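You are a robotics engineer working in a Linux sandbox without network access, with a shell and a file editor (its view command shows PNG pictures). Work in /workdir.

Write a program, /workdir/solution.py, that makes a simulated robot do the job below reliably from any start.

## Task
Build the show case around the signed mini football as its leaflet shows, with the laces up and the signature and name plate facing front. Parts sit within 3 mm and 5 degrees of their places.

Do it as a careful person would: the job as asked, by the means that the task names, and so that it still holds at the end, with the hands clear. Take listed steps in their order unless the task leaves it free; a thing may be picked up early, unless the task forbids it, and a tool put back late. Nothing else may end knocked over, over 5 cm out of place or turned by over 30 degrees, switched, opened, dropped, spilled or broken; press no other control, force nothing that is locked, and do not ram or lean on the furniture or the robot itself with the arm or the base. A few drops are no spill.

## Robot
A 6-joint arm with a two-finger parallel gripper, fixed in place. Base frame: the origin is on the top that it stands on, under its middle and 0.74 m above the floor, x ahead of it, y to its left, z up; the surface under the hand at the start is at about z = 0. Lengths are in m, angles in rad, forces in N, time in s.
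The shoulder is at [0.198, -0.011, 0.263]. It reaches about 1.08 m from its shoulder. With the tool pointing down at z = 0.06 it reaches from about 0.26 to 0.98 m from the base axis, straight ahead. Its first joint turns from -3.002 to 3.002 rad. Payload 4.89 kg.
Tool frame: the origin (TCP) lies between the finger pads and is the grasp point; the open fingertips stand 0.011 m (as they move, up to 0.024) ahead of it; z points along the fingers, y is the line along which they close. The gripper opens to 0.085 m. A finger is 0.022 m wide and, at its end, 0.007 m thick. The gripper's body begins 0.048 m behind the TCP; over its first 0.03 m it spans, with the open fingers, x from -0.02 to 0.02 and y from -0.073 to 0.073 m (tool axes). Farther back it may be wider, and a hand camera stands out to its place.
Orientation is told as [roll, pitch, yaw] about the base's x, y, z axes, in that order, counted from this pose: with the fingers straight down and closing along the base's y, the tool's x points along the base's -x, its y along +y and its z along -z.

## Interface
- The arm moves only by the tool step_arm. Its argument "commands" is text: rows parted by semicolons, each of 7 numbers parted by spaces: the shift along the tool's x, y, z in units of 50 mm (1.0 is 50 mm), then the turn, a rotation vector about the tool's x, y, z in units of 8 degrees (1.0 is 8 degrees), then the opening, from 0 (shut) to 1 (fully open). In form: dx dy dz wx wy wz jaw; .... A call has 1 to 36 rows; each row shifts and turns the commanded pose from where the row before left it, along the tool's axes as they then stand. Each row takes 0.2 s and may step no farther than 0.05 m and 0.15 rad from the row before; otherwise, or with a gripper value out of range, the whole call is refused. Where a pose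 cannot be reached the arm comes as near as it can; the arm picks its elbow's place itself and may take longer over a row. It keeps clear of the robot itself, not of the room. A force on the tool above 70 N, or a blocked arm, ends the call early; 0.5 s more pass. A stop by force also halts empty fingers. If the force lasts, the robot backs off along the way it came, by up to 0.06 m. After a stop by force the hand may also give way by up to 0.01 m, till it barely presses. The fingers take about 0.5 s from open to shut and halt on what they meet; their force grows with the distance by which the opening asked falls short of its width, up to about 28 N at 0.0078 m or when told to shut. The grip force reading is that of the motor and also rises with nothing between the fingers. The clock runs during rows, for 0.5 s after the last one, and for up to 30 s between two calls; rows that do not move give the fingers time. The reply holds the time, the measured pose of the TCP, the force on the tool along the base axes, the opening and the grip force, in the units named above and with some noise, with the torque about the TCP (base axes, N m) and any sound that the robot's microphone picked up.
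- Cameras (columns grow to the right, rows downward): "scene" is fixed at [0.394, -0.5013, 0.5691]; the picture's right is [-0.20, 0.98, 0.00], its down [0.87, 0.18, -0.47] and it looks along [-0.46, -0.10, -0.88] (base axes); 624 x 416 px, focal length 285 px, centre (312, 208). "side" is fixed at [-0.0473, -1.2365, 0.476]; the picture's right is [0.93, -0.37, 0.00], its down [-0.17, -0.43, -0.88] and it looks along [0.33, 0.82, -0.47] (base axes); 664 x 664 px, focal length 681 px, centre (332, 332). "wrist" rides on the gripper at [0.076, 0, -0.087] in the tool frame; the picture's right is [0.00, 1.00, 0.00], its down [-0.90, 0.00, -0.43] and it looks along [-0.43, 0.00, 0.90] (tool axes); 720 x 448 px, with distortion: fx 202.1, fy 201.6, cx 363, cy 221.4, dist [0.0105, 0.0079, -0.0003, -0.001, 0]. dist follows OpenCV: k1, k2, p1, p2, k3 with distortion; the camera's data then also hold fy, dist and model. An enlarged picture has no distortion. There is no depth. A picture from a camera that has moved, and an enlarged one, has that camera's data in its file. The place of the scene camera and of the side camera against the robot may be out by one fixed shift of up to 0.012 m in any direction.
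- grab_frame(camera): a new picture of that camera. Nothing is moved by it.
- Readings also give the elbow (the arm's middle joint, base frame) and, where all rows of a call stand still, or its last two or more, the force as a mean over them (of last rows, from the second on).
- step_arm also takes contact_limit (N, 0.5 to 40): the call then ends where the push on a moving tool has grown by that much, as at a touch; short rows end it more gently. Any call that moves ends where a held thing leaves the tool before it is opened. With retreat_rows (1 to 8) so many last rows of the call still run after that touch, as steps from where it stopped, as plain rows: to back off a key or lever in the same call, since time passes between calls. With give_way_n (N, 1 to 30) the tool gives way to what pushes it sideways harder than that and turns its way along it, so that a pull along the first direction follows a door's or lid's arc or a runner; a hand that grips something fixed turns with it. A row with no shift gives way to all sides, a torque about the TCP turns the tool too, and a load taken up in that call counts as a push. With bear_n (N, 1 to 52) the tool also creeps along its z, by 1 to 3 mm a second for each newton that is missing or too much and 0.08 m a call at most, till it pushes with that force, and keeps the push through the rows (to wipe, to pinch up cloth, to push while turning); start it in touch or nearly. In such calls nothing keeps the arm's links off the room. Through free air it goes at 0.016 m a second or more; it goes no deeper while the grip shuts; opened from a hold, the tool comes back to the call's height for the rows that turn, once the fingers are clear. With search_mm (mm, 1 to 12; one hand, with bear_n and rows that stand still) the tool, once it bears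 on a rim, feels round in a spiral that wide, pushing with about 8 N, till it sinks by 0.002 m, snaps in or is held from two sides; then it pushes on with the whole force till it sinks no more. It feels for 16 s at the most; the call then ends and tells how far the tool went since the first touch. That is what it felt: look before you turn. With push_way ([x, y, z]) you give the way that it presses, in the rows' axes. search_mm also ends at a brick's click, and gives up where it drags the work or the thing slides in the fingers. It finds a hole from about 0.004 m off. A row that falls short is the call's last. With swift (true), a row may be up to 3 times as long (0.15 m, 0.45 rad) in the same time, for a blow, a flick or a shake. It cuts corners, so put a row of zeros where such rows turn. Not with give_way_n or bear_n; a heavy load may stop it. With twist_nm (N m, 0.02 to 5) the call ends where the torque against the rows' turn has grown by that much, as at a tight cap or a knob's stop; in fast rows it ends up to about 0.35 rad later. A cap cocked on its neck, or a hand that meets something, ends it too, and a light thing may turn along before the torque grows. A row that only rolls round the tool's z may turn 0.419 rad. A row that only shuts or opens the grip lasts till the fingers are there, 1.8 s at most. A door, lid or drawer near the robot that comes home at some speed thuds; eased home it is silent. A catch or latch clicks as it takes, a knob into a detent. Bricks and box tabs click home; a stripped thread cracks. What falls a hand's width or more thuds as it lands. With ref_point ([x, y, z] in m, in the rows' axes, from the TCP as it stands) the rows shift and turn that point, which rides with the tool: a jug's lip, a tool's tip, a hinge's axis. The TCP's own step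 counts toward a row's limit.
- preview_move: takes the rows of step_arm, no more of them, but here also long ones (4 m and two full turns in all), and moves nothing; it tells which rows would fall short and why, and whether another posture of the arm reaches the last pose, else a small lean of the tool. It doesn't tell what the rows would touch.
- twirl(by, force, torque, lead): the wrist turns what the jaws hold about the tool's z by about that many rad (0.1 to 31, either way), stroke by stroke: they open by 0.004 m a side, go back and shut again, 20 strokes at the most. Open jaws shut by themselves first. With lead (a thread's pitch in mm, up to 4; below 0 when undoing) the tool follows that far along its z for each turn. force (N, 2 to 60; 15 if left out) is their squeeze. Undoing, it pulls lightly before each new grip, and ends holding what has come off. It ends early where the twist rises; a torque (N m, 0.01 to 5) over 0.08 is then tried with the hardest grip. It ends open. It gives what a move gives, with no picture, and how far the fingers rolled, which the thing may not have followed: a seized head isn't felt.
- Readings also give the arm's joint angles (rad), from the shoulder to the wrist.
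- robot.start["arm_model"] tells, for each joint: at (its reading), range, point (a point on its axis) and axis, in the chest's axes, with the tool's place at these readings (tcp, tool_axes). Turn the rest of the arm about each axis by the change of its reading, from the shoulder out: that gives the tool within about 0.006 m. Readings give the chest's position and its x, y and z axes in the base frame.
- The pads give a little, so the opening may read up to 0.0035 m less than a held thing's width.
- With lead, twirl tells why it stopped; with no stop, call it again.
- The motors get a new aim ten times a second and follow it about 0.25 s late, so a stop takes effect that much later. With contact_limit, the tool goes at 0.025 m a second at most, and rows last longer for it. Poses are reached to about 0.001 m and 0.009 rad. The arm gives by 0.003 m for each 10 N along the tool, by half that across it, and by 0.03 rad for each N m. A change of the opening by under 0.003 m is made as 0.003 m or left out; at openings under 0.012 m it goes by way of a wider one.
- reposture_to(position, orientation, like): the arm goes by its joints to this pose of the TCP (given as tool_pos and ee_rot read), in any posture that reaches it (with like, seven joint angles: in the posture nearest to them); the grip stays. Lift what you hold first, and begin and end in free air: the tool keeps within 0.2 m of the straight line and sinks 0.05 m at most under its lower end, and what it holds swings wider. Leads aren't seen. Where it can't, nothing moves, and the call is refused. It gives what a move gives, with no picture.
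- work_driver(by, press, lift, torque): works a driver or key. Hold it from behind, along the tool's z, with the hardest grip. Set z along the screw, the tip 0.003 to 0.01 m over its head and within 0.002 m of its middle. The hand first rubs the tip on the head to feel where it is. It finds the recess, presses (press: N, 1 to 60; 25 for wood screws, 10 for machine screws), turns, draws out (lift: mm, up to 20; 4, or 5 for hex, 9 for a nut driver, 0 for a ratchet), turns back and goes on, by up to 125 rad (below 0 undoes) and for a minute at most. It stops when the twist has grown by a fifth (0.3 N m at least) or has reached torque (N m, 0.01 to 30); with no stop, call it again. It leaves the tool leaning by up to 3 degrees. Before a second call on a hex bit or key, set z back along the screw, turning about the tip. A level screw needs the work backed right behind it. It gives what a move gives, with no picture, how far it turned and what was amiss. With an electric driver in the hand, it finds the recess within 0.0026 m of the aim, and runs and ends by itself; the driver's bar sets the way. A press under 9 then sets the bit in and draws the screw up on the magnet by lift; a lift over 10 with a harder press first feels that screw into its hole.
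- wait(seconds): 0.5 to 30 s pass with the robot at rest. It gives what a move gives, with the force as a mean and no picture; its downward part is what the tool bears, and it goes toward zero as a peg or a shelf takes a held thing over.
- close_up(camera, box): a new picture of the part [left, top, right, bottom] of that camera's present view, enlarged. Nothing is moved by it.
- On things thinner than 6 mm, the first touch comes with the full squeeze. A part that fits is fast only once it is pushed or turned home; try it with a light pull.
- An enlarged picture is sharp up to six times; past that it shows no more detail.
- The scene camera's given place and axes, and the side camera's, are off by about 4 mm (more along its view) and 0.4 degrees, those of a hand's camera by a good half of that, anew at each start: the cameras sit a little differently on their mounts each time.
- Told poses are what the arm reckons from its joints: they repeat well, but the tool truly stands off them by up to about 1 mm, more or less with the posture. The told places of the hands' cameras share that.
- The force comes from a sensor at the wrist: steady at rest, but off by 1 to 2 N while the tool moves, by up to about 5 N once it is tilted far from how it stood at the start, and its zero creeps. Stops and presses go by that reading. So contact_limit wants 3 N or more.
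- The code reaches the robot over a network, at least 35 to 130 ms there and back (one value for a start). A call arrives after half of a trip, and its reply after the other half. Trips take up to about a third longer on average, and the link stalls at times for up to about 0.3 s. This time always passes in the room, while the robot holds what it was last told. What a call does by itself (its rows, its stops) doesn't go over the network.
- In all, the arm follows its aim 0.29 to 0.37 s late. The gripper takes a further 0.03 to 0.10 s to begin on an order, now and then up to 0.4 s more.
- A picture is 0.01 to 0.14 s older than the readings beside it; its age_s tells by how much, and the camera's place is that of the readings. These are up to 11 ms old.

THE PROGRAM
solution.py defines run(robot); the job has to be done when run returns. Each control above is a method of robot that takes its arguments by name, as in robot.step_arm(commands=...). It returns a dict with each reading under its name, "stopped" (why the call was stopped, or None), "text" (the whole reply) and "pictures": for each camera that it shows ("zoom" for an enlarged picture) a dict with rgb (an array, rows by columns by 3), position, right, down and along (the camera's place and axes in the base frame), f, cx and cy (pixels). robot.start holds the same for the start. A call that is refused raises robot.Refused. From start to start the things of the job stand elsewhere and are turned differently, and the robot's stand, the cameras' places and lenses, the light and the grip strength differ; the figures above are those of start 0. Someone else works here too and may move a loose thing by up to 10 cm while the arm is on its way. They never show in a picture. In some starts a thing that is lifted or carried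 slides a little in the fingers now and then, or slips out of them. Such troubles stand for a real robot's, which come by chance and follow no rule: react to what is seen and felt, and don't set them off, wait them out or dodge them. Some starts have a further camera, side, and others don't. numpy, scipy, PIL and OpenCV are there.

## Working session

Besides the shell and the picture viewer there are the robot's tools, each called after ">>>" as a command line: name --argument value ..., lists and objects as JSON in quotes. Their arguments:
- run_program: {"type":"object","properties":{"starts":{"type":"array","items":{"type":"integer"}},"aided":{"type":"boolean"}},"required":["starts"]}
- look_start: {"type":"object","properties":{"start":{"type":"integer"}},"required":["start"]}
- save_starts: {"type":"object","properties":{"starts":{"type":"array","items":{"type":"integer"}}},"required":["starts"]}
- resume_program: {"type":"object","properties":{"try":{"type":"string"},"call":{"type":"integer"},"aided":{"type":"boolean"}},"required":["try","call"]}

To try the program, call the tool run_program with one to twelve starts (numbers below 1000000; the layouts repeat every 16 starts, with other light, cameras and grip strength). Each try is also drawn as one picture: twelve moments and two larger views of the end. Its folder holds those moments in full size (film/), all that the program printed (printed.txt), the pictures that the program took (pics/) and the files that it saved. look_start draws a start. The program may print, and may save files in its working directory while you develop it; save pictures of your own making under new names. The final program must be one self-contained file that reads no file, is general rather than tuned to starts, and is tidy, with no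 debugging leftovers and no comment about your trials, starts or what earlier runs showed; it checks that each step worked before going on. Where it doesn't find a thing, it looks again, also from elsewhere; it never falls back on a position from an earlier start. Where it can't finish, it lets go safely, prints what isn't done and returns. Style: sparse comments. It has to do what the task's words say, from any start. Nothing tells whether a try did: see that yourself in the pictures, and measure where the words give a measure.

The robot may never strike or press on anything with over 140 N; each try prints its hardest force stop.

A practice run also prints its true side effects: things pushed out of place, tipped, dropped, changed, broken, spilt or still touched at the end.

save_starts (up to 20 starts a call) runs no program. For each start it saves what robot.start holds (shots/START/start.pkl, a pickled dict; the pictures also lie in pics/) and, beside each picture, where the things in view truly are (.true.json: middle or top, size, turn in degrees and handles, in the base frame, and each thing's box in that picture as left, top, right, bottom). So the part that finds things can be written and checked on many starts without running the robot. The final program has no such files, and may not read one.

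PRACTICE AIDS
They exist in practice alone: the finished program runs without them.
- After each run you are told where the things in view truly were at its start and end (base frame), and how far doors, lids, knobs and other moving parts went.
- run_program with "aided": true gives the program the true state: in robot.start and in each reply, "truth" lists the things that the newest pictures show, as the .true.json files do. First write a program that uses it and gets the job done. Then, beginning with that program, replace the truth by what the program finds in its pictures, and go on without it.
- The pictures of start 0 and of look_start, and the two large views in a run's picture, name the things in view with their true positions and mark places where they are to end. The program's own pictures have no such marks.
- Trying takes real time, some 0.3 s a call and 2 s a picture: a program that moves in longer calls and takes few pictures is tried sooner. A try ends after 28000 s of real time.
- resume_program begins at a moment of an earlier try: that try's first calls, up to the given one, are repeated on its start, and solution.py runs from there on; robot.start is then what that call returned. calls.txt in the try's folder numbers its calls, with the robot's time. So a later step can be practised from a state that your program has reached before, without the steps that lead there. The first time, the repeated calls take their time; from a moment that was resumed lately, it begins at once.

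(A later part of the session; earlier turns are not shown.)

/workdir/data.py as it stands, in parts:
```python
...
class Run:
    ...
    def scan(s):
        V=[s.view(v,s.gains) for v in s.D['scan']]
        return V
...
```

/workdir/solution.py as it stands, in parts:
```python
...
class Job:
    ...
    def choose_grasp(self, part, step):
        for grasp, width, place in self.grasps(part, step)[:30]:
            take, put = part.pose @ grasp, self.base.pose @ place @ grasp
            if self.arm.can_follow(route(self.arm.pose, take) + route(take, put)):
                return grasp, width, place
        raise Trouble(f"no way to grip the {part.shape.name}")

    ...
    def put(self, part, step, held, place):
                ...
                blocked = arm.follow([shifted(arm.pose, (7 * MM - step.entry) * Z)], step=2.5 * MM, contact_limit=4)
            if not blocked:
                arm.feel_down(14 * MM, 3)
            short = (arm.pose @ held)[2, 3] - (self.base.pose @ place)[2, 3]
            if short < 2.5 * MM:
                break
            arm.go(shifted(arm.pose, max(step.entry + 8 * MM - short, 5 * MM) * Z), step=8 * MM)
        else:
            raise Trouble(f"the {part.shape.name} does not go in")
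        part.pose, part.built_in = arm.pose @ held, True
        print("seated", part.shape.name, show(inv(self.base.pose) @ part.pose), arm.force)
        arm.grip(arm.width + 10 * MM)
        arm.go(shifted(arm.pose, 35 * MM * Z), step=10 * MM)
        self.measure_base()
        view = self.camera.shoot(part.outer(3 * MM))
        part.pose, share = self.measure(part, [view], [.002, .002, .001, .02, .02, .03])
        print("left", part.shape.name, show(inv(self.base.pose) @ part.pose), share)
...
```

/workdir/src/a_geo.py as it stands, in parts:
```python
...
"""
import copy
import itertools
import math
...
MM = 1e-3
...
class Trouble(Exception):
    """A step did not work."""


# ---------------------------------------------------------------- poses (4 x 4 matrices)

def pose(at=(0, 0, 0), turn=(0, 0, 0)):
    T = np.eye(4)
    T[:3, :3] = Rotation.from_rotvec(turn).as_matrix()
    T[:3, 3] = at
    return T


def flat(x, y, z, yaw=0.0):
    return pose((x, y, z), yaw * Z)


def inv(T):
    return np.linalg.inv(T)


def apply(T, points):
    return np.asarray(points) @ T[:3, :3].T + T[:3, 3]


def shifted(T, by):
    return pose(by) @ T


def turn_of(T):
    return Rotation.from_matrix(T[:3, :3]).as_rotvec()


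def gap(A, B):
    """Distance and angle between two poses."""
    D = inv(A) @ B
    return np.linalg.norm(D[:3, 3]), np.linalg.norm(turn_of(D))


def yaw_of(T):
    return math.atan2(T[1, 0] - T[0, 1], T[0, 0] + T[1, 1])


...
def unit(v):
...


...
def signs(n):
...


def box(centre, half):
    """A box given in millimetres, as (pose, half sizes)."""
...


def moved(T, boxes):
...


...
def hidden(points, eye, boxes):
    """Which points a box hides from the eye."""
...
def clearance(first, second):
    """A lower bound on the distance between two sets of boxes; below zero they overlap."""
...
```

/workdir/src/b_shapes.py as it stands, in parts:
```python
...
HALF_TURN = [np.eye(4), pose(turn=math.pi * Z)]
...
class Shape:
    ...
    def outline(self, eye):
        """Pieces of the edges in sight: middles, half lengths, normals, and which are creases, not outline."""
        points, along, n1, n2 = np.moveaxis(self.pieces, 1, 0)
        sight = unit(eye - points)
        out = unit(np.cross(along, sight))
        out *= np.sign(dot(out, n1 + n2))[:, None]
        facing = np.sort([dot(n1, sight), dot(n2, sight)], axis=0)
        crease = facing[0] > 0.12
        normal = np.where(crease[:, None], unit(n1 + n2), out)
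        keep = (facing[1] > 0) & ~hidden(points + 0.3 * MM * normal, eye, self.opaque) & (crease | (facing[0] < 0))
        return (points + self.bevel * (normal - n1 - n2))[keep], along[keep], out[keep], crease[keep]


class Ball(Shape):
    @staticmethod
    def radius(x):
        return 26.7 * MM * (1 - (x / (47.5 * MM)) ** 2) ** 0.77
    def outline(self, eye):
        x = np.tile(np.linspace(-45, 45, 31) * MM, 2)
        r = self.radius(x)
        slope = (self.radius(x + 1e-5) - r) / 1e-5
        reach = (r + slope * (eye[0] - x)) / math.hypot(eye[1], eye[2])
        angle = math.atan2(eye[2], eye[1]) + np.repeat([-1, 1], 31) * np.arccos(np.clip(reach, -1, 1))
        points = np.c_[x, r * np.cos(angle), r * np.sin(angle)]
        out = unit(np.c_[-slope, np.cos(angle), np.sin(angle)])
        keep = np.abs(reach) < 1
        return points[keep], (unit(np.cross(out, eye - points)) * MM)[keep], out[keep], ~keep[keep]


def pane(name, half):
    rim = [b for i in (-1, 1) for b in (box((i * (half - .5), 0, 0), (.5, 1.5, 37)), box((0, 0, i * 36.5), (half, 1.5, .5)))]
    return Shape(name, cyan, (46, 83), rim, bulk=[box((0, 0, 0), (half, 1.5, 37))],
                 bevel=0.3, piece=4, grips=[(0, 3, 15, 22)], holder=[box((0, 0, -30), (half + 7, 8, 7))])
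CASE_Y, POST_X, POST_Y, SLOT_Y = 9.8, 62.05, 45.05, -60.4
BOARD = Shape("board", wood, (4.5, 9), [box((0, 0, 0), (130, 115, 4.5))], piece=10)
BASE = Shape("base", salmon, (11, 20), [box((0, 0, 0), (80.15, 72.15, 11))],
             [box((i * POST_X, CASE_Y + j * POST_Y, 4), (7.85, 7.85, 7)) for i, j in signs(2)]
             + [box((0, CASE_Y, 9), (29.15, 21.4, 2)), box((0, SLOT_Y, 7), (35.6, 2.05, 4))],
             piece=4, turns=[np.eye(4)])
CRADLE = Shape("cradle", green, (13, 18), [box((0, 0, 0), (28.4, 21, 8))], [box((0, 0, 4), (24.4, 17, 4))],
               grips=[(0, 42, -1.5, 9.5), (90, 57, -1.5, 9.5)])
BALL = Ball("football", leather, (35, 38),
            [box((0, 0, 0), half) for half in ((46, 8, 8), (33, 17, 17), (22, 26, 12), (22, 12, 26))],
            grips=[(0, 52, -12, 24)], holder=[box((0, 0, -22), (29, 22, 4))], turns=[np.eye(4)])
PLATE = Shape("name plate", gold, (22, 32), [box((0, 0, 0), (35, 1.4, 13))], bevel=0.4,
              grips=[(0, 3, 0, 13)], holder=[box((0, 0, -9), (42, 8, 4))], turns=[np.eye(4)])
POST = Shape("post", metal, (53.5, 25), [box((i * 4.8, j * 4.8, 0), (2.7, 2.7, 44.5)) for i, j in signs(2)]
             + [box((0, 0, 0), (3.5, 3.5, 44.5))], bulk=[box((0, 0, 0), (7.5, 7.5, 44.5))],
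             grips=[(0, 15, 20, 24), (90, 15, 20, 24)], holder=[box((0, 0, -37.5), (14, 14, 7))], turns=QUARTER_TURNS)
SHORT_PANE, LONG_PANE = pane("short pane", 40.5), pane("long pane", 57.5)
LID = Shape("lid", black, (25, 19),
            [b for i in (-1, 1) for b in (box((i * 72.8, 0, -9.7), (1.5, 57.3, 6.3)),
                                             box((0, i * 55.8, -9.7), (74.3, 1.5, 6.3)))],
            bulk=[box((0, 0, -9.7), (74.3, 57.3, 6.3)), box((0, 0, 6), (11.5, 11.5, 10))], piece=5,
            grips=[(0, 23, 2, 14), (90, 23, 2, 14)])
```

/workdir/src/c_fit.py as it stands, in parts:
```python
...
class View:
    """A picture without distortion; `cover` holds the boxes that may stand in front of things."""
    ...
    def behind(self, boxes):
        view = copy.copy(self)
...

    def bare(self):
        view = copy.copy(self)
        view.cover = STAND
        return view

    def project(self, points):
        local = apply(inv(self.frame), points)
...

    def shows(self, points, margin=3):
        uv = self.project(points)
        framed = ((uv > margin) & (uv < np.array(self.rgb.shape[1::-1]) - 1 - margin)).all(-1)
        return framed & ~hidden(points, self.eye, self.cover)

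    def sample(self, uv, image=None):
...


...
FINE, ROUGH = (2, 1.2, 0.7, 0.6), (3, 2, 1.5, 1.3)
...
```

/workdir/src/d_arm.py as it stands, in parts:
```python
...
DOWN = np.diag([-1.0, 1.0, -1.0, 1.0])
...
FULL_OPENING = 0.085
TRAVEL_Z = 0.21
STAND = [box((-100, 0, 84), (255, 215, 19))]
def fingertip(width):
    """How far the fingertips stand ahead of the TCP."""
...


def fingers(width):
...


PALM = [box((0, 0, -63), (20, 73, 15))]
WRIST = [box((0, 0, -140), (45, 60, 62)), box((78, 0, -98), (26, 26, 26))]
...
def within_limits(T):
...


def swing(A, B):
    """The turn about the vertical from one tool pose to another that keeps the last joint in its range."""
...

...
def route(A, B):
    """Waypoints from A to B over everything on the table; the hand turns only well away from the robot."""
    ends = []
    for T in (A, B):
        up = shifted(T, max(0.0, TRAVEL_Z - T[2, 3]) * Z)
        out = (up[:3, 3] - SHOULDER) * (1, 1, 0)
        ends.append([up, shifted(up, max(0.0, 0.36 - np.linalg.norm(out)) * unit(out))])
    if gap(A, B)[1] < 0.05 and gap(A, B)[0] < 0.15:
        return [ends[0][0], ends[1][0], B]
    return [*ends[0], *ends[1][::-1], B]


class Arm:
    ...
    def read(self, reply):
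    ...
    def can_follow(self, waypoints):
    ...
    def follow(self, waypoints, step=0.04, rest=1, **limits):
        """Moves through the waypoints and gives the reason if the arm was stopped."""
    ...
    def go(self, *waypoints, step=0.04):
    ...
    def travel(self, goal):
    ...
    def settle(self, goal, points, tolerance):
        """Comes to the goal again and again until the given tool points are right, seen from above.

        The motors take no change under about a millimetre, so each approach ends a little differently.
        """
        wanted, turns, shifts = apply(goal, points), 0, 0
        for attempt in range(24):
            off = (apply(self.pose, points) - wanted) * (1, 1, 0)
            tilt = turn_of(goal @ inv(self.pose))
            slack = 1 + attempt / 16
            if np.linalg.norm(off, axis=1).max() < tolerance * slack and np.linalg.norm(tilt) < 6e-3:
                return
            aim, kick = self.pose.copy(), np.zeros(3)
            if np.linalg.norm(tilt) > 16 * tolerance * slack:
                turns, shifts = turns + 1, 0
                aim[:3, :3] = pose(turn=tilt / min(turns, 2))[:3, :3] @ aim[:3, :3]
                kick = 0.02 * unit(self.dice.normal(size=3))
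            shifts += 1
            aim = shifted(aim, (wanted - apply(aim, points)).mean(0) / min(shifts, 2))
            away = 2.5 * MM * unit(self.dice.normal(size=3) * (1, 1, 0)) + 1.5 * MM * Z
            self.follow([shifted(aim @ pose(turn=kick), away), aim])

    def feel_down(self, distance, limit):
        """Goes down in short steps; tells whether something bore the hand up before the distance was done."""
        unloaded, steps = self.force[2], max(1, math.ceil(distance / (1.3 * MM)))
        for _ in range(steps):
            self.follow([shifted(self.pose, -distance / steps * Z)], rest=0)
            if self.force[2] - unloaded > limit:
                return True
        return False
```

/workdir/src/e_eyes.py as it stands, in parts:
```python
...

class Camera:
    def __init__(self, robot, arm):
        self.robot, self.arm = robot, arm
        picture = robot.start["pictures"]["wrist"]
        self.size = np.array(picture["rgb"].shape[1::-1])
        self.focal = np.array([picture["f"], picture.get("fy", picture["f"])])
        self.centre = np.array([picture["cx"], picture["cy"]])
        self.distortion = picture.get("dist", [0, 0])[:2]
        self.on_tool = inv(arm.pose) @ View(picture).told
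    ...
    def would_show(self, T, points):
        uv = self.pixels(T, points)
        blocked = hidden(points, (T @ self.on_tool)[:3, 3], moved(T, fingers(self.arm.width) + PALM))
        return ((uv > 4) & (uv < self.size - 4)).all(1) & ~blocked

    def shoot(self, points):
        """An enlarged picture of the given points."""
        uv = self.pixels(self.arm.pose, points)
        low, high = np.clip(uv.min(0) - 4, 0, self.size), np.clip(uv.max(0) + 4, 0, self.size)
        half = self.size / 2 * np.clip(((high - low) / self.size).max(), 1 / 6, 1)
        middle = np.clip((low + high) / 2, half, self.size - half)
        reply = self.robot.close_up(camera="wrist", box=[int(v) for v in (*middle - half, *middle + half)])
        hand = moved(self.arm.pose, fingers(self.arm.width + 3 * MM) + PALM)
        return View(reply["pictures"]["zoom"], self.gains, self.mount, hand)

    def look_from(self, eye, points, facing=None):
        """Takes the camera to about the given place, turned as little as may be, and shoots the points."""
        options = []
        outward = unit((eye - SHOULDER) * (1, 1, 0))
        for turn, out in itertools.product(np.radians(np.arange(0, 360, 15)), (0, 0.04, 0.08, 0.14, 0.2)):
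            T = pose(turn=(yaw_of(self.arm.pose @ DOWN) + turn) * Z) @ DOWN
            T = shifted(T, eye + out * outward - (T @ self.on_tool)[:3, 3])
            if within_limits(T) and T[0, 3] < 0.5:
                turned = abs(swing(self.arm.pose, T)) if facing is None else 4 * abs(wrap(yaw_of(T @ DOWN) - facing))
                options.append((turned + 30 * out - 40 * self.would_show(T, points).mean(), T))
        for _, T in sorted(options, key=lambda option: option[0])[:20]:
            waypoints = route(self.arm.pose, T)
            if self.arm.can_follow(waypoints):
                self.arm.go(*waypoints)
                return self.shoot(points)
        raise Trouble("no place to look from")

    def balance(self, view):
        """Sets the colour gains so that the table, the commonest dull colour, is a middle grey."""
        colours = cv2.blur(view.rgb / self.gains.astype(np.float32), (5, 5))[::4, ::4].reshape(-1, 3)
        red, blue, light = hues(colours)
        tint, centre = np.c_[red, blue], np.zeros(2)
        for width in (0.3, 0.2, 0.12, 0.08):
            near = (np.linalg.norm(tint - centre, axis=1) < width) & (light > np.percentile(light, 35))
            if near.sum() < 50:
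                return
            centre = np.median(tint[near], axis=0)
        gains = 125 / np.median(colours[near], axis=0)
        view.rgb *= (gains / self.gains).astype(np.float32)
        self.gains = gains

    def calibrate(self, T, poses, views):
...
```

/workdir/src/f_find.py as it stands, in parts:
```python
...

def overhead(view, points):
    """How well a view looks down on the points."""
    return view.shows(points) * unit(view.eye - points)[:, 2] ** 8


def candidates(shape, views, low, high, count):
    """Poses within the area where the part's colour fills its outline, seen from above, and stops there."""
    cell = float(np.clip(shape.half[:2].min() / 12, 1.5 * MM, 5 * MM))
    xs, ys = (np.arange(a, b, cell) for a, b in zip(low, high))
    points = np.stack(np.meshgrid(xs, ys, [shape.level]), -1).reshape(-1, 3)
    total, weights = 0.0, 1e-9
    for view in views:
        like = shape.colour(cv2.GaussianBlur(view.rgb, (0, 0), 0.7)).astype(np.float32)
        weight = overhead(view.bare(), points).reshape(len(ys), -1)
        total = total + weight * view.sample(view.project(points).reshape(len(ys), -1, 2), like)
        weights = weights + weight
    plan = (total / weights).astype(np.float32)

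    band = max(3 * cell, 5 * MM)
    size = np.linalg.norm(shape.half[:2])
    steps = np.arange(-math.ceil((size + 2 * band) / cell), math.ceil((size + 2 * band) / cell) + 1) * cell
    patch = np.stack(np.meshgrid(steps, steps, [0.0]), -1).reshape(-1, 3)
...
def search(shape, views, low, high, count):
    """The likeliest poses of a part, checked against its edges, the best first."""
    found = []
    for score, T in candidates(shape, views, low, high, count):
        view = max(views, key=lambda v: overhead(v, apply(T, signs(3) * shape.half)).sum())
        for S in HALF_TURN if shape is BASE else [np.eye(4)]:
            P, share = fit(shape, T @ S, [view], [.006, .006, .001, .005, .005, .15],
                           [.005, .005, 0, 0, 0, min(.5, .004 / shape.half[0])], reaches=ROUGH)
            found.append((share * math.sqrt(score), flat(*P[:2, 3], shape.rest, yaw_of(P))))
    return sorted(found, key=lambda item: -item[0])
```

View /workdir/pics/m.png

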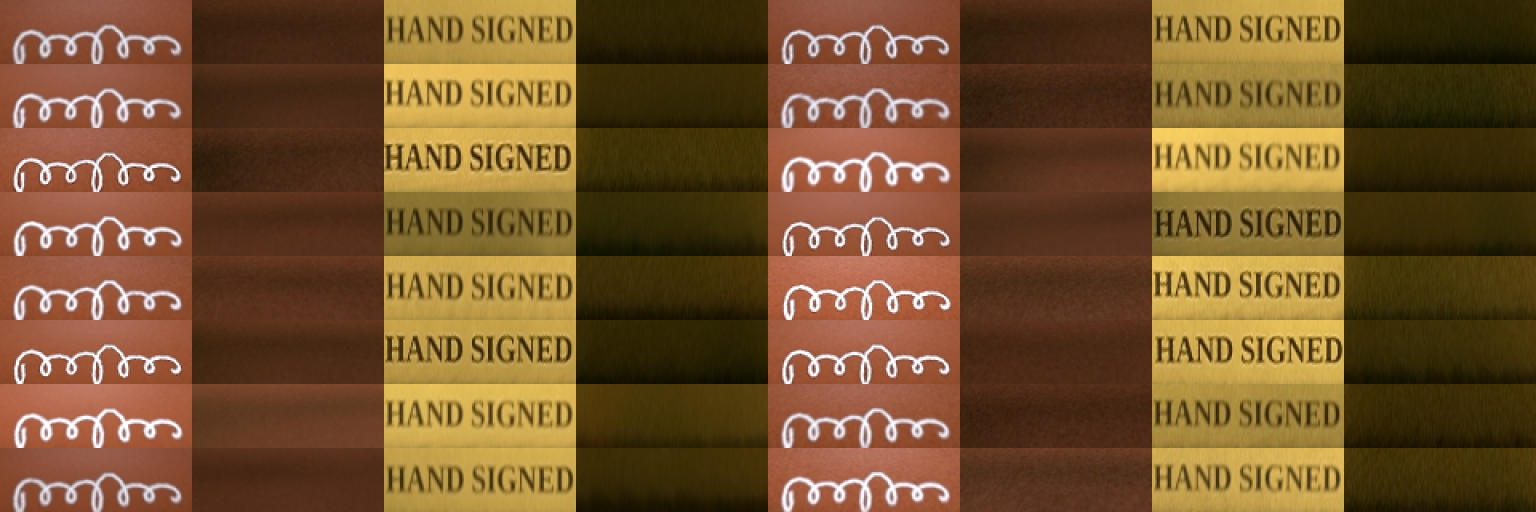

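```bash
cd /workdir && python3 - <<'EOF'
p='src/b_shapes.py'; s=open(p).read()
s=s.replace('''        return (points + self.bevel * (normal - n1 - n2))[keep], along[keep], out[keep], crease[keep]
''','''        return (points + self.bevel * (normal - n1 - n2))[keep], along[keep], out[keep], crease[keep]

    def flank(self, x, z):
        """Points of the front where writing would be, for x and z from -1 to 1."""
        return np.stack(np.broadcast_arrays(.85 * x, -1.0, .3 + .5 * z), -1) * self.half
''')
s=s.replace('''out[keep], ~keep[keep]
''','''out[keep], ~keep[keep]

    def flank(self, x, z):
        radius, angle = self.radius(22 * MM * x), np.radians(30 + 22 * z)
        return np.stack([22 * MM * x, -radius * np.cos(angle), radius * np.sin(angle)], -1)
''')
open(p,'w').write(s)

p='src/c_fit.py'; s=open(p).read()
s=s.replace('''    def bare(self):
        view = copy.copy(self)
        view.cover = STAND
        return view

''','')
s=s.replace('''    def shows(self, points, margin=3):
        uv = self.project(points)
        framed = ((uv > margin) & (uv < np.array(self.rgb.shape[1::-1]) - 1 - margin)).all(-1)
        return framed & ~hidden(points, self.eye, self.cover)
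''','''    def frames(self, points):
        uv = self.project(points)
        return ((uv > 3) & (uv < np.array(self.rgb.shape[1::-1]) - 4)).all(-1)

    def shows(self, points):
        return self.frames(points) & ~hidden(points, self.eye, self.cover)
''')
open(p,'w').write(s)

p='src/f_find.py'; s=open(p).read()
s=s.replace("return view.shows(points) * unit(view.eye - points)[:, 2] ** 8","sharp = (view.f / view.eye[2]) ** 2 * unit(view.eye - points)[:, 2] ** 8\n    return sharp * (view.frames(points) & ~hidden(points, view.eye, STAND))")
s=s.replace("overhead(view.bare(), points)","overhead(view, points)")
s=s.replace("found.append((share * math.sqrt(score),","found.append((share * score,")
s+='''

def writing(shape, T, views):
    """How much fine pattern the part's front shows; None where no view sees that side."""
    for view in views:
        if apply(inv(T), view.eye)[1] < -0.08:
            patch = apply(T, shape.flank(*np.meshgrid(np.linspace(-1, 1, 120), np.linspace(-1, 1, 40))))
            shade = np.log(cv2.GaussianBlur(view.sample(view.project(patch))[..., 1], (0, 0), 0.7) + 10)
            return np.abs(shade - cv2.blur(shade, (15, 15))).mean()
    return None
'''
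open(p,'w').write(s)

p='src/d_arm.py'; s=open(p).read()
s=s.replace('''    ends = []
    for T in (A, B):
        up = shifted(T, max(0.0, TRAVEL_Z - T[2, 3]) * Z)
''','''    ends, height = [], max(TRAVEL_Z, A[2, 3], B[2, 3])
    for T in (A, B):
        up = shifted(T, (height - T[2, 3]) * Z)
''')
s=s.replace('''        The motors take no change under about a millimetre, so each approach ends a little differently.
        """
        wanted, turns, shifts = apply(goal, points), 0, 0
''','''        The motors take no change under about a millimetre, so each approach ends a little differently.
        Tells whether the hand stayed free.
        """
        wanted, unloaded, turns, shifts = apply(goal, points), self.force, 0, 0
''')
s=s.replace('''np.linalg.norm(tilt) < 6e-3:
                return
''','''np.linalg.norm(tilt) < 6e-3:
                break
''')
s=s.replace('''            self.follow([shifted(aim @ pose(turn=kick), away), aim])
''','''            if self.follow([shifted(aim @ pose(turn=kick), away), aim]) or np.linalg.norm(self.force - unloaded) > 2.5:
                return False
        return True
''')
s=s.replace('''            self.follow([shifted(self.pose, -distance / steps * Z)], rest=0)
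            if self.force[2] - unloaded > limit:
''','''            if self.follow([shifted(self.pose, -distance / steps * Z)], rest=0) or self.force[2] - unloaded > limit:
''')
open(p,'w').write(s)

p='src/e_eyes.py'; s=open(p).read()
s=s.replace("moved(T, fingers(self.arm.width) + PALM))","moved(T, fingers(self.arm.width) + PALM) + STAND)")
s=s.replace("self.gains, self.mount, hand)","self.gains, self.mount, hand + STAND)")
s=s.replace("if within_limits(T) and T[0, 3] < 0.5:","if within_limits(T):")
s=s.replace('''    def balance(self, view):
        """Sets the colour gains so that the table, the commonest dull colour, is a middle grey."""
        colours = cv2.blur(view.rgb / self.gains.astype(np.float32), (5, 5))[::4, ::4].reshape(-1, 3)
''','''    def scan(self, middle, half):
        """A view down on a square of the table."""
        square = np.r_[middle[:2], 0] + half * np.array([(i, j, 0) for i in (-1, 0, 1) for j in (-1, 0, 1)])
        return self.look_from(np.r_[middle[:2], max(VIEW_Z, 1.9 * half)], square)

    def balance(self, views):
        """Sets the colour gains so that the table, the commonest dull colour, is a middle grey."""
        colours = np.vstack([cv2.blur(view.rgb, (5, 5))[::4, ::4].reshape(-1, 3) for view in views])
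''')
s=s.replace('''        gains = 125 / np.median(colours[near], axis=0)
        view.rgb *= (gains / self.gains).astype(np.float32)
        self.gains = gains
''','''        change = 125 / np.median(colours[near], axis=0)
        self.gains = self.gains * change
        for view in views:
            view.rgb *= change
''')
s=s.replace("class Camera:","VIEW_Z = 0.39\n\n\nclass Camera:")
open(p,'w').write(s)
EOF
cat > src/g_job.py <<'EOF'


# ---------------------------------------------------------------- what stands where

STATIONS = [(0.22, -0.75), (0.22, -0.45), (0.22, -0.15)]
OUTER_STATIONS = [(0.42, 0.0), (0.42, -0.35), (0.42, -0.7), (0.25, -0.9), (0.0, -0.7), (0.02, -0.4)]
STOCK = {CRADLE: 1, BALL: 1, LID: 1, LONG_PANE: 2, SHORT_PANE: 2, POST: 4, PLATE: 1}
TABLE = [box((0, 0, -50), (2000, 2000, 50))]


class Part:
    def __init__(self, shape, T):
        self.shape, self.pose, self.built_in = shape, T, False
        self.holder = moved(flat(*T[:3, 3], yaw_of(T)), shape.holder)

    def boxes(self):
        return moved(self.pose, self.shape.bulk)

    def outer(self, margin):
        return apply(self.pose, signs(3) * (self.shape.half + margin))


class Bench:
    def __init__(self, camera):
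        self.camera, self.arm = camera, camera.arm
        self.parts, self.base, self.fixtures = [], None, []

    def loose(self, shape):
        return [p for p in self.parts if p.shape is shape and not p.built_in]

    def obstacles(self, part):
        return self.fixtures + [b for p in self.parts for b in p.holder + (p.boxes() if p is not part else [])]

    def measure(self, part, views, *args, **options):
        cover = [b for p in self.parts for b in p.holder + (moved(p.pose, p.shape.opaque) if p is not part else [])]
        return fit(part.shape, part.pose, [v.behind(cover) for v in views], *args, **options)

    def sweep_table(self, stations):
        """Views from the stations, beginning at the nearer end, and the area that they show."""
        ends = [np.linalg.norm(self.arm.pose[:2, 3] - stations[k]) for k in (0, -1)]
        views = [self.camera.scan(np.array(at), 0.25) for at in (stations if ends[0] < ends[1] else stations[::-1])]
        return views, np.min(stations, axis=0) - 0.3, np.max(stations, axis=0) + 0.3

    def look_around(self, middle, half=0.17):
        return [self.camera.scan(middle, half)], middle[:2] - half, middle[:2] + half

    def survey(self):
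        views, low, high = self.sweep_table(STATIONS)
        self.camera.balance(views)
        self.find_base(views, low, high)
        for attempt in range(3):
            if self.calibrate():
                break
            self.find_base(*self.look_around(self.base.pose[:3, 3], 0.22))
        else:
            raise Trouble("the base cannot be measured")
        boards = []
        for quality, T in search(BOARD, views, low, high, 4):
            if quality > 0.15 and clearance(moved(T, BOARD.bulk), self.fixtures) > -10 * MM:
                self.fixtures += moved(T, BOARD.bulk)
                boards.append(T[:3, 3])
        for view in views:
            view.frame = view.told @ self.camera.mount
        self.take_stock(views + [self.camera.scan(at, 0.13) for at in boards], low, high)

    def find_base(self, *sight):
        for stations in (STATIONS, OUTER_STATIONS, None):
            found = search(BASE, *sight, 2)
            if found and found[0][0] > 0.4:
                if self.base is None:
                    self.base = Part(BASE, found[0][1])
                    self.base.built_in = True
                    self.parts.append(self.base)
                return self.move_base(found[0][1])
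            if stations:
                sight = self.sweep_table(stations)
        raise Trouble("the base is nowhere to be seen")

    def move_base(self, T):
        change = T @ inv(self.base.pose)
        for part in self.parts:
            if part.built_in:
                part.pose = change @ part.pose

    def calibrate(self):
        base, views, poses = self.base, [], []
        first = yaw_of(self.arm.pose @ DOWN)
        for k, height in enumerate((0.3, 0.3, 0.22, 0.3, 0.22, 0.22)):
            yaw = first + k * math.tau / 6
            eye = apply(flat(*base.pose[:2, 3], 0, yaw), (-0.05, 0.075 * (-1) ** k, height))
            view = self.camera.look_from(eye, base.outer(12 * MM), yaw)
            T, share = self.measure(base, [view], [.01, .01, .004, .01, .01, .1], [.006, .006, .004, 0, 0, .04])
            if share < 0.6:
                return False
            views.append(view)
            poses.append(T)
            self.move_base(flat(*T[:2, 3], BASE.rest, yaw_of(T)))
        self.move_base(self.camera.calibrate(base.pose, poses, views))
        return True

    def take_stock(self, views, low, high):
        """Finds the loose parts within an area anew."""
        self.parts = [p for p in self.parts if p.built_in or (p.pose[:2, 3] < low).any() or (p.pose[:2, 3] > high).any()]
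        for shape, count in STOCK.items():
            missing = count - sum(p.shape is shape for p in self.parts)
            for quality, T in search(shape, views, low, high, 2 * missing + 4) if missing else []:
                part, others = Part(shape, T), [b for p in self.parts for b in p.holder + p.boxes()]
                if missing and quality > 0.15 and clearance(part.boxes(), others) > -1.5 * MM:
                    self.parts.append(part)
                    missing -= 1

    def fetch(self, shape):
        """The loose part of this shape that is nearest to the base."""
        for stations in (STATIONS, OUTER_STATIONS):
            if not self.loose(shape):
                self.take_stock(*self.sweep_table(stations))
        if not self.loose(shape):
            raise Trouble(f"no {shape.name} is to be seen")
        return min(self.loose(shape), key=lambda p: gap(p.pose, self.base.pose)[0])

    def side_views(self, part):
        """Views of a part from two sides, its front and back where they can be had."""
        x, y = unit(part.pose[:3, :2].T * (1, 1, 0))
        y = y * np.sign(y @ (self.arm.pose[:3, 3] - part.pose[:3, 3]) + 1e-9)
        views = []
        for side in (y, -y, x, -x):
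            eye = np.r_[(part.pose[:3, 3] + 0.16 * side)[:2], VIEW_Z]
            if len(views) < 2 and hidden(part.outer(0), eye, STAND).mean() < 0.2:
                with contextlib.suppress(NoViewpoint):
                    views.append(self.camera.look_from(eye, part.outer(12 * MM)))
        return views

    def inspect(self, part):
        """Measures a part from its sides, and tells its front by the writing."""
        shape, views = part.shape, self.side_views(part)
        tilt = 0.2 if shape is CRADLE else 0.02
        T, share = self.measure(part, views, [.01, .01, .004, tilt, tilt, .1], [.004, .004, .009, 0, 0, .06], reaches=ROUGH)
        if share < 0.45:
            raise Trouble(f"the {shape.name} is not where it was")
        if part.holder and abs(T[2, 3] - shape.rest) < 2.5 * MM:
            T[2, 3] = shape.rest
        if shape in (BALL, PLATE):
            marks = [writing(shape, T @ S, views) for S in HALF_TURN]
            marks = [0.055 if mark is None else mark for mark in marks]
            if max(marks) < 1.6 * min(marks):
                raise Trouble(f"the {shape.name} shows no writing")
            T = T @ HALF_TURN[int(np.argmax(marks))]
        part.pose = T

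    def measure_base(self):
        """Measures the base from where the hand is; tells whether it is still there."""
        view = self.camera.shoot(self.base.outer(3 * MM))
        T, share = self.measure(self.base, [view], [.003, .003, .0002, 1e-4, 1e-4, .02], [.003, .003, 0, 0, 0, .02])
        if share > 0.4:
            self.move_base(T)
        return share > 0.4


# ---------------------------------------------------------------- the job

class Step:
    """A part's place on the base, how far it goes in after passing the rim, and its play (millimetres)."""

    def __init__(self, shape, at, entry, play, yaw=0):
        self.shape, self.entry, self.play = shape, entry * MM, play * MM
        self.place = flat(*np.array(at) * MM, math.radians(yaw))


STEPS = [Step(CRADLE, (0, CASE_Y, 14), 5, 0.6),
         Step(BALL, (0, CASE_Y, 43.4), 4, 1.0),
         Step(PLATE, (0, SLOT_Y, 16), 8, 0.6),
         *(Step(POST, (i * POST_X, CASE_Y + j * POST_Y, 41.5), 14, 0.45) for i, j in signs(2)),
         *(Step(SHORT_PANE, (i * POST_X, CASE_Y, 48), 75, 0.6, yaw=90) for i in (-1, 1)),
         *(Step(LONG_PANE, (0, CASE_Y + j * POST_Y, 48), 75, 0.6) for j in (1, -1)),
         Step(LID, (0, CASE_Y, 92.4), 9.6, 1.2)]
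LEANS = np.radians([0, 12, -12, 24, -24, 36, -36])
PROBES = np.array([(0, 0), (0, 0), (0, 1), (0, -1), (1, 0), (-1, 0), (1, 1), (-1, -1), (1, -1), (-1, 1)]) * 0.8 * MM
HOVER = 7 * MM


class Hold:
    """How a part is gripped: the tool's pose on it, and where it then is in the hand."""

    def __init__(self, part, grasp, width, place):
        self.part, self.grasp, self.width, self.place = part, grasp, width, place
        self.in_hand, self.origin = inv(grasp), part.pose
        upright = (part.pose @ grasp)[2, 2] < -0.99
        self.backoff = pose(-(0.03 + min(0.02, part.shape.half[2] / 4) if upright else 0.07) * Z)

    def note(self, tool, keep=(1, 1, 1)):
        """Takes the part's measured pose, as far as flat pads let it lie so."""
        slip = inv(tool) @ self.part.pose @ self.grasp
        turns = (1, 1, 1) if self.part.shape in (BALL, LID) else Y
        self.in_hand = pose(slip[:3, 3] * keep, turn_of(slip) * turns) @ inv(self.grasp)


class Job:
    def __init__(self, robot):
        self.arm = Arm(robot)
        self.camera = Camera(robot, self.arm)
        self.bench = Bench(self.camera)
        self.hold, self.done = None, 0

    def holds(self, part, step):
        """Ways to take a part and put it in, the best first."""
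        shape, others, options = part.shape, self.bench.obstacles(part) + TABLE + STAND, []
        for (turn, width, tip, bite), flip, lean in itertools.product(shape.grips, (0, 180), LEANS):
            depth = (bite / 2 - 11 * abs(math.sin(lean))) / math.cos(lean) * MM - fingertip(width * MM)
            grasp = flat(0, 0, (tip + bite / 2) * MM, math.radians(turn + flip)) @ DOWN @ pose(turn=lean * Y)
            grasp = grasp @ pose(depth * Z)
            hand, take = fingers(width * MM + 12 * MM) + PALM + WRIST, part.pose @ grasp
            if not within_limits(take):
                continue
            room = clearance(moved(take, hand), others)
            for S in shape.turns:
                hold = Hold(part, grasp, width * MM, step.place @ S)
                put = self.bench.base.pose @ hold.place @ grasp
                if room > 0 and within_limits(put):
                    rising = [shifted(take @ hold.backoff, z * Z) for z in (0, 0.03, 0.06)]
                    load = hand + moved(hold.in_hand, shape.bulk)
                    least = min(room, clearance(moved(put, hand), others), 4 * MM,
                                *(clearance(moved(T, load), STAND) for T in rising))
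                    turning = abs(swing(self.arm.pose, take)) + abs(swing(take, put))
                    if least > 0:
                        options.append((4 * abs(lean) + 0.1 * turning - least / MM, hold))
        return [hold for _, hold in sorted(options, key=lambda option: option[0])]

    def choose_hold(self, part, step):
        for hold in self.holds(part, step)[:30]:
            take, put = part.pose @ hold.grasp, self.bench.base.pose @ hold.place @ hold.grasp
            above = take @ hold.backoff
            if self.arm.can_follow(route(self.arm.pose, above) + [take, above] + route(above, put)):
                return hold
        raise Trouble(f"no way to grip the {part.shape.name}")

    def take(self, part, step):
        arm, name = self.arm, part.shape.name
        self.bench.inspect(part)
        hold = self.choose_hold(part, step)
        arm.jaw = (hold.width + 12 * MM) / FULL_OPENING
        arm.travel(part.pose @ hold.grasp @ hold.backoff)
        view = self.camera.shoot(part.outer(5 * MM))
        part.pose, share = self.bench.measure(part, [view], [.002, .002, .001, .01, .005, .02], [.002, .002, .002, 0, 0, 0])
        if share < 0.4:
            raise Trouble(f"the {name} is not where it was")
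        hold.origin = part.pose
        if arm.follow([part.pose @ hold.grasp], step=5 * MM, rest=2, contact_limit=6):
            arm.go(arm.pose @ hold.backoff, step=10 * MM)
            raise Trouble(f"the fingers met something at the {name}")
        arm.grip(0)
        if abs(arm.width - hold.width + 0.5 * MM) > 2 * MM:
            self.let_go()
            raise Trouble(f"the fingers missed the {name}")
        self.hold = hold
        hold.note(arm.pose, keep=(1, 0, 1))
        arm.go(shifted(arm.pose, 22 * MM * Z), shifted(arm.pose @ hold.backoff, 22 * MM * Z), step=8 * MM)

    def still_held(self):
        return self.hold is not None and self.arm.width > 0.5 * self.hold.width

    def measure_held(self):
        """Measures the part in the hand, where it may have slid."""
        arm, hold, part = self.arm, self.hold, self.hold.part
        part.pose = arm.pose @ hold.in_hand
        view = self.camera.shoot(part.outer(8 * MM))
        pads = arm.pose @ pose((fingertip(arm.width) - 8 * MM) * Z)
        pads[:3, :3] = pose(turn=yaw_of(arm.pose @ DOWN) * Z)[:3, :3]
        loose = 0.02 if part.shape in (BALL, LID) else 0.001
        T, share = self.bench.measure(part, [view], [.0004, .001, .004, loose, .03, loose], [0, .001, .009, 0, .06, 0], pads)
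        if share < 0.3 or not self.still_held():
            raise Trouble(f"the {part.shape.name} does not sit in the hand")
        part.pose = T
        hold.note(arm.pose)

    def let_go(self):
        self.hold = None
        self.arm.grip(self.arm.width + 10 * MM)
        self.arm.go(shifted(self.arm.pose, 35 * MM * Z), step=10 * MM)

    def put(self, step):
        arm, bench, hold = self.arm, self.bench, self.hold
        part = hold.part

        def over(height, aside=(0, 0)):
            return bench.base.pose @ hold.place @ pose((*aside, step.entry + height)) @ inv(hold.in_hand)

        def short():
            return (arm.pose @ hold.in_hand)[2, 3] - (bench.base.pose @ hold.place)[2, 3]

        arm.travel(over(22 * MM))
        for aside in PROBES:
            self.measure_held()
            if not bench.measure_base():
                bench.find_base(*bench.look_around(bench.base.pose[:3, 3], 0.22))
                arm.travel(over(22 * MM))
                continue
            feet = apply(hold.in_hand, np.c_[signs(2), -np.ones(4)] * part.shape.half)
            free = not arm.follow([over(HOVER, aside)], step=4 * MM, contact_limit=4)
            free = free and arm.settle(over(HOVER, aside), feet, 0.45 * step.play)
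            free = free and not arm.feel_down(HOVER + 3 * MM, 2.5)
            if free and step.entry > 20 * MM:
                free = not arm.follow([shifted(arm.pose, (12 * MM - short()) * Z)], step=2.5 * MM, contact_limit=4)
            if free:
                arm.feel_down(short() + 5 * MM, 3)
            if short() > 2 * MM:
                self.measure_held()
            if short() < 2 * MM:
                break
            arm.go(shifted(arm.pose, max(step.entry + 12 * MM - short(), 5 * MM) * Z), step=8 * MM)
        else:
            raise Trouble(f"the {part.shape.name} does not go in")
        part.pose, part.holder, bench.fixtures = arm.pose @ hold.in_hand, [], bench.fixtures + part.holder
        self.let_go()
        self.check(part, hold.place)

    def check(self, part, place):
        """Counts a part as built in if it is seen at its place."""
        bench = self.bench
        bench.measure_base()
        part.pose = bench.base.pose @ place
        for look in (lambda: [self.camera.shoot(part.outer(5 * MM))], lambda: bench.side_views(part)):
            T, share = bench.measure(part, look(), [.002, .002, .003, .02, .02, .03], [.002, .002, .006, 0, 0, 0])
            distance, angle = gap(T, part.pose)
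            if share > 0.45 and distance < 2.5 * MM and angle < math.radians(4):
                part.built_in = True
                return
        raise Trouble(f"the {part.shape.name} is not in its place")

    def put_back(self):
        """Sets a held part down where it was taken."""
        arm, hold = self.arm, self.hold
        back = hold.origin @ inv(hold.in_hand)
        arm.travel(shifted(back @ hold.backoff, 22 * MM * Z))
        arm.follow([shifted(back, 22 * MM * Z)], step=5 * MM, contact_limit=4)
        arm.settle(shifted(back, 22 * MM * Z), hold.in_hand[None, :3, 3], 0.3 * MM)
        arm.feel_down(26 * MM, 3)
        hold.part.pose = hold.origin
        self.let_go()

    def recover(self, part):
        """Empties the hand and looks again where a part was last."""
        if self.still_held():
            self.put_back()
        elif self.hold:
            part.pose = self.arm.pose @ self.hold.in_hand
            self.let_go()
        self.bench.take_stock(*self.bench.look_around(part.pose[:3, 3]))

    def build(self):
        self.bench.survey()
        for step in STEPS:
            for attempt in range(5):
                part = self.bench.fetch(step.shape)
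                try:
                    self.take(part, step)
                    self.put(step)
                    break
                except Trouble as trouble:
                    print(f"trying again: {trouble}")
                    self.recover(part)
            else:
                raise Trouble(f"the {step.shape.name} failed too often")
            self.done += 1

    def withdraw(self):
        with contextlib.suppress(Trouble):
            if self.still_held():
                self.put_back()
        with contextlib.suppress(Trouble):
            self.arm.go(shifted(self.arm.pose, max(0.0, TRAVEL_Z + 0.04 - self.arm.pose[2, 3]) * Z))


def run(robot):
    job = Job(robot)
    try:
        job.build()
        print("the show case is built")
    except (Trouble, robot.Refused) as trouble:
        print(f"stopped: {trouble}; not built in: {', '.join(step.shape.name for step in STEPS[job.done:])}")
    job.withdraw()
EOF
python3 - <<'EOF'
p='/workdir/src/a_geo.py'; s=open(p).read()
s=s.replace("import copy\n","import contextlib\nimport copy\n")
s=s.replace('''    """A step did not work."""
''','''    """A step did not work."""


class NoViewpoint(Trouble):
    pass
''')
open(p,'w').write(s)
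p='/workdir/src/e_eyes.py'; s=open(p).read()
s=s.replace('raise Trouble("no place','raise NoViewpoint("no place')
open(p,'w').write(s)
EOF
cat > dev_hook.py <<'EOF'


# ---- practice only
import pickle, traceback, os, inspect as _i, time as _time
np.set_printoptions(precision=2, suppress=True, linewidth=200)
def show(T): return f"{np.round(T[:3,3]*1e3,1)} {np.round(np.degrees(Rotation.from_matrix(T[:3,:3]).as_euler('xyz')),1)}"
_print = print
_logf = []
def print(*a, **k):
    if not _logf: _logf.append(open('log.txt', 'w'))
    _print(*a, file=_logf[0], flush=True)
    if not str(a[0]).startswith(' '): _print(*a)
DEV = dict(truth={}, fits=[], calls=0, job=None, searches=[], log=[])
def _v(v): return dict(id=v.id, frame=v.frame, cover=v.cover, gains=DEV['job'].camera.gains)
_fit = fit
def fit(shape, T, views, prior, spans=None, frame=None, **k):
    R, share = _fit(shape, T, views, prior, spans, frame, **k)
    who = [f.function for f in _i.stack(0)[1:5] if f.function not in ('measure', '<lambda>')][0]
    if who != 'search':
        F = T if frame is None else frame
        tr = [t for t in DEV['truth'].get(DEV['calls'], []) if 'centre' in t and np.linalg.norm(np.array(t['centre']) - R[:3, 3]) < .02 and shape.name.split()[-1] in t['name'] and 'board' not in t['name']]
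        print(f"  fit{len(DEV['fits'])} c{DEV['calls']} {who} {shape.name} {share:.2f} by {show(inv(F) @ R @ inv(T) @ F)} -> {show(R)}",
              f"ERR {np.round((R[:3,3]-tr[0]['centre']) * 1e3,1)} yaw {tr[0]['yaw']} tilt {tr[0].get('tilt')}" if tr else '')
        DEV['fits'].append(dict(shape=shape.name, T0=T, T=R, share=share, prior=prior, spans=spans, frame=frame, who=who, k=k, views=[_v(v) for v in views]))
    return R, share
_search = search
def search(shape, views, low, high, count, *a, **k):
    r = _search(shape, views, low, high, count, *a, **k)
    print(f"  search{len(DEV['searches'])} c{DEV['calls']} {shape.name}", [(round(float(q), 2), *[round(float(x) * 1e3) for x in T[:2, 3]]) for q, T in r[:7]])
    DEV['searches'].append(dict(shape=shape.name, views=[_v(v) for v in views], low=low, high=high, count=count, found=r))
    return r
_vinit = View.__init__
def _init(self, picture, *a, **k):
    _vinit(self, picture, *a, **k); self.id = DEV['calls']
View.__init__ = _init
class Spy:
    def __init__(s, robot): s.r = robot; s.start = robot.start; s.Refused = robot.Refused
    def __getattr__(s, name):
        def call(**k):
            DEV['calls'] += 1
            r = getattr(s.r, name)(**k)
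            if r.get('stopped'): print('  STOP', DEV['calls'], r['stopped'], r.get('ft_force'), r.get('tool_pos'))
            if r.get('truth'): DEV['truth'][DEV['calls']] = r['truth']
            if name == 'step_arm':
                DEV['log'].append((DEV['calls'], k, {a: r.get(a) for a in ('clock','tool_pos','ee_rot','ft_force','torque','grip_width','gripper_force','stopped','joint angles')}))
                for line in r['text'].splitlines():
                    if line.split(':')[0] not in ('clock','tool_pos','ee_rot','ft_force','torque','grip_width','gripper_force','joint angles','elbow','chest position','chest axes','joints allow a turn about the tool\'s z of') and 'mean' not in line: print('  TEXT', DEV['calls'], line[:200])
            return r
        return call
_settle = Arm.settle
def settle(self, goal, points, tolerance):
    n = DEV['calls']; r = _settle(self, goal, points, tolerance)
    off = (apply(self.pose, points) - apply(goal, points))
    print(f"  settle {r} {DEV['calls']-n} calls, off {np.round(off.mean(0)*1e3,2)} max {np.linalg.norm(off[:,:2],axis=1).max()*1e3:.2f} tilt {np.round(turn_of(goal@inv(self.pose))*1e3,1)}")
    return r
Arm.settle = settle
_feel = Arm.feel_down
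def feel(self, distance, limit):
    z = self.pose[2, 3]; n = len(DEV['log']); r = _feel(self, distance, limit); h = DEV['job'].hold
    print(f"  feel c{DEV['calls']} {distance*1e3:.1f} -> {r} went {(z-self.pose[2,3])*1e3:.1f}", [tuple(l[2]['ft_force']) for l in DEV['log'][n-1:]][-3:],
          'rel', show(inv(DEV['job'].bench.base.pose @ h.place) @ self.pose @ h.in_hand) if h else '')
    return r
Arm.feel_down = feel
_grip = Arm.grip
def grip(self, width):
    _grip(self, width); print(f"  grip c{DEV['calls']} {width*1e3:.1f} -> {self.width*1e3:.1f}", DEV['log'][-1][2]['gripper_force'], self.force, 'tool', show(self.pose @ DOWN), 't', DEV['log'][-1][2]['clock'])
Arm.grip = grip
_jinit = Job.__init__
def jinit(self, robot): DEV['job'] = self; _jinit(self, robot)
Job.__init__ = jinit
_run = run
def run(robot):
    try: _run(Spy(robot))
    except Exception: print(traceback.format_exc())
    finally:
        DEV['mount'] = DEV['job'].camera.mount
        pickle.dump({k: v for k, v in DEV.items() if k != 'job'}, open('dev.pkl', 'wb'))
        print(' mount', show(DEV['job'].camera.mount), 'gains', DEV['job'].camera.gains, 'calls', DEV['calls'])
EOF
./mk.sh dev_hook.py
```

```text
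1212 solution.py
```

>>> run_program --starts '[0,1,6]' --aided true

```text
start 0: the program ran to its end; ended at 432 s after 439 calls; force stops 0; side effects: none; picture: runs/015_start0/film.png
truly, at the start (base frame, m): show case base middle [0.204, -0.512, 0.011], turned -91.0 degrees; ball cradle middle [0.234, -0.335, 0.017], turned -105.0 degrees; signed mini football middle [0.367, -0.329, 0.035], turned -90.0 degrees; grooved post middle [0.225, -0.785, 0.054], turned -90.0 degrees; grooved post middle [0.225, -0.847, 0.054], turned -90.0 degrees; grooved post middle [0.325, -0.785, 0.054], turned -90.0 degrees; grooved post middle [0.325, -0.847, 0.054], turned -90.0 degrees; long clear pane middle [0.364, -0.683, 0.046], turned -90.0 degrees; short clear pane middle [0.19, -0.683, 0.046], turned -90.0 degrees; short clear pane middle [0.306, -0.683, 0.046], turned -90.0 degrees; long clear pane middle [0.248, -0.683, 0.046], turned -90.0 degrees; show case lid middle [0.243, -0.203, 0.025], turned -90.0 degrees; name plate middle [0.365, -0.194, 0.022], turned -90.0 degrees; pane board middle [0.275, -0.745, 0.012], turned -90.0 degrees; leaflet middle [0.55, -0.51, 0.133], turned -95.0 degrees
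truly, at the end (base frame, m): show case base middle [0.204, -0.512, 0.011], turned -91.0 degrees; ball cradle middle [0.214, -0.512, 0.025], turned -91.0 degrees; signed mini football middle [0.214, -0.514, 0.054], turned -91.0 degrees; grooved post middle [0.17, -0.449, 0.053], turned -91.0 degrees; grooved post middle [0.225, -0.847, 0.054], turned -90.0 degrees; grooved post middle [0.26, -0.45, 0.053], turned -90.0 degrees; grooved post middle [0.168, -0.574, 0.053], turned -91.0 degrees; long clear pane middle [0.364, -0.683, 0.046], turned -90.0 degrees; short clear pane middle [0.19, -0.683, 0.046], turned -90.0 degrees; short clear pane middle [0.306, -0.683, 0.046], turned -90.0 degrees; long clear pane middle [0.248, -0.683, 0.046], turned -90.0 degrees; show case lid middle [0.243, -0.203, 0.025], turned -90.0 degrees; name plate middle [0.144, -0.511, 0.027], turned -91.0 degrees; leaflet middle [0.55, -0.51, 0.133], turned -95.0 degrees; pane board middle [0.275, -0.745, 0.012], turned -90.0 degrees
trying again: the post is not where it was
trying again: the post is not where it was
stopped: no place to look from; not built in: post, short pane, short pane, long pane, long pane, lid

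start 1: the program ran to its end; ended at 3 s after 21 calls; force stops 0; side effects: none; picture: runs/015_start1/film.png
truly, at the start (base frame, m): show case base middle [0.206, -0.451, 0.011], turned 101.0 degrees; ball cradle middle [0.19, -0.304, 0.017], turned -127.0 degrees; signed mini football middle [0.364, -0.262, 0.035], turned -83.0 degrees; grooved post middle [0.225, -0.735, 0.054], turned -90.0 degrees; grooved post middle [0.225, -0.797, 0.054], turned -90.0 degrees; grooved post middle [0.325, -0.735, 0.054], turned -90.0 degrees; grooved post middle [0.325, -0.797, 0.054], turned -90.0 degrees; long clear pane middle [0.363, -0.633, 0.046], turned -90.0 degrees; short clear pane middle [0.189, -0.633, 0.046], turned -90.0 degrees; short clear pane middle [0.305, -0.633, 0.046], turned -90.0 degrees; long clear pane middle [0.247, -0.633, 0.046], turned -90.0 degrees; show case lid middle [0.226, -0.151, 0.025], turned -83.0 degrees; name plate middle [0.346, -0.128, 0.022], turned -83.0 degrees; pane board middle [0.275, -0.695, 0.012], turned -90.0 degrees
truly, at the end (base frame, m): show case base middle [0.206, -0.451, 0.011], turned 101.0 degrees; ball cradle middle [0.19, -0.304, 0.017], turned -127.0 degrees; signed mini football middle [0.364, -0.262, 0.035], turned -83.0 degrees; grooved post middle [0.225, -0.735, 0.054], turned -90.0 degrees; grooved post middle [0.225, -0.797, 0.054], turned -90.0 degrees; grooved post middle [0.325, -0.735, 0.054], turned -90.0 degrees; grooved post middle [0.325, -0.797, 0.054], turned -90.0 degrees; long clear pane middle [0.363, -0.633, 0.046], turned -90.0 degrees; short clear pane middle [0.189, -0.633, 0.046], turned -90.0 degrees; short clear pane middle [0.305, -0.633, 0.046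], turned -90.0 degrees; long clear pane middle [0.247, -0.633, 0.046], turned -90.0 degrees; show case lid middle [0.226, -0.151, 0.025], turned -83.0 degrees; name plate middle [0.346, -0.128, 0.022], turned -83.0 degrees; pane board middle [0.275, -0.695, 0.012], turned -90.0 degrees
stopped: no place to look from; not built in: cradle, football, name plate, post, post, post, post, short pane, short pane, long pane, long pane, lid

start 6: the program ran to its end; ended at 444 s after 358 calls; force stops 0; side effects: none; picture: runs/015_start6/film.png
truly, at the start (base frame, m): show case base middle [0.232, -0.403, 0.011], turned -97.0 degrees; ball cradle middle [0.081, -0.232, 0.008], turned 20.0 degrees; signed mini football middle [0.347, -0.23, 0.035], turned -90.0 degrees; grooved post middle [0.225, -0.685, 0.054], turned -90.0 degrees; grooved post middle [0.225, -0.747, 0.054], turned -90.0 degrees; grooved post middle [0.325, -0.685, 0.054], turned -90.0 degrees; grooved post middle [0.325, -0.747, 0.054], turned -90.0 degrees; long clear pane middle [0.363, -0.583, 0.046], turned -90.0 degrees; short clear pane middle [0.189, -0.583, 0.046], turned -90.0 degrees; short clear pane middle [0.305, -0.583, 0.046], turned -90.0 degrees; long clear pane middle [0.247, -0.583, 0.046], turned -90.0 degrees; show case lid middle [0.223, -0.103, 0.025], turned -90.0 degrees; name plate middle [0.345, -0.095, 0.022], turned -90.0 degrees; pane board middle [0.275, -0.645, 0.012], turned -90.0 degrees
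truly, at the end (base frame, m): show case base middle [0.232, -0.403, 0.011], turned -97.0 degrees; ball cradle middle [0.242, -0.405, 0.025], turned 82.0 degrees; signed mini football middle [0.242, -0.405, 0.054], turned -97.0 degrees; grooved post middle [0.266, -0.684, 0.025], turned -89.0 degrees; grooved post middle [0.226, -0.745, 0.054], turned -89.0 degrees; grooved post middle [0.318, -0.714, 0.026], turned 90.0 degrees; grooved post middle [0.326, -0.745, 0.054], turned -90.0 degrees; long clear pane middle [0.363, -0.581, 0.046], turned -90.0 degrees; short clear pane middle [0.189, -0.582, 0.046], turned -90.0 degrees; short clear pane middle [0.305, -0.58, 0.046], turned -89.0 degrees; long clear pane middle [0.247, -0.581, 0.046], turned -90.0 degrees; show case lid middle [0.222, -0.103, 0.025], turned -90.0 degrees; name plate middle [0.172, -0.395, 0.027], turned -97.0 degrees; pane board middle [0.275, -0.643, 0.012], turned -90.0 degrees
trying again: the post does not go in
trying again: the post is not where it was
trying again: the post is not where it was
trying again: the post is not where it was
trying again: the arm did not get there (stopped in row 7: the held thing left the tool; the commanded pose is now the measured one)
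stopped: the post failed too often; not built in: post, post, post, post, short pane, short pane, long pane, long pane, lid
```

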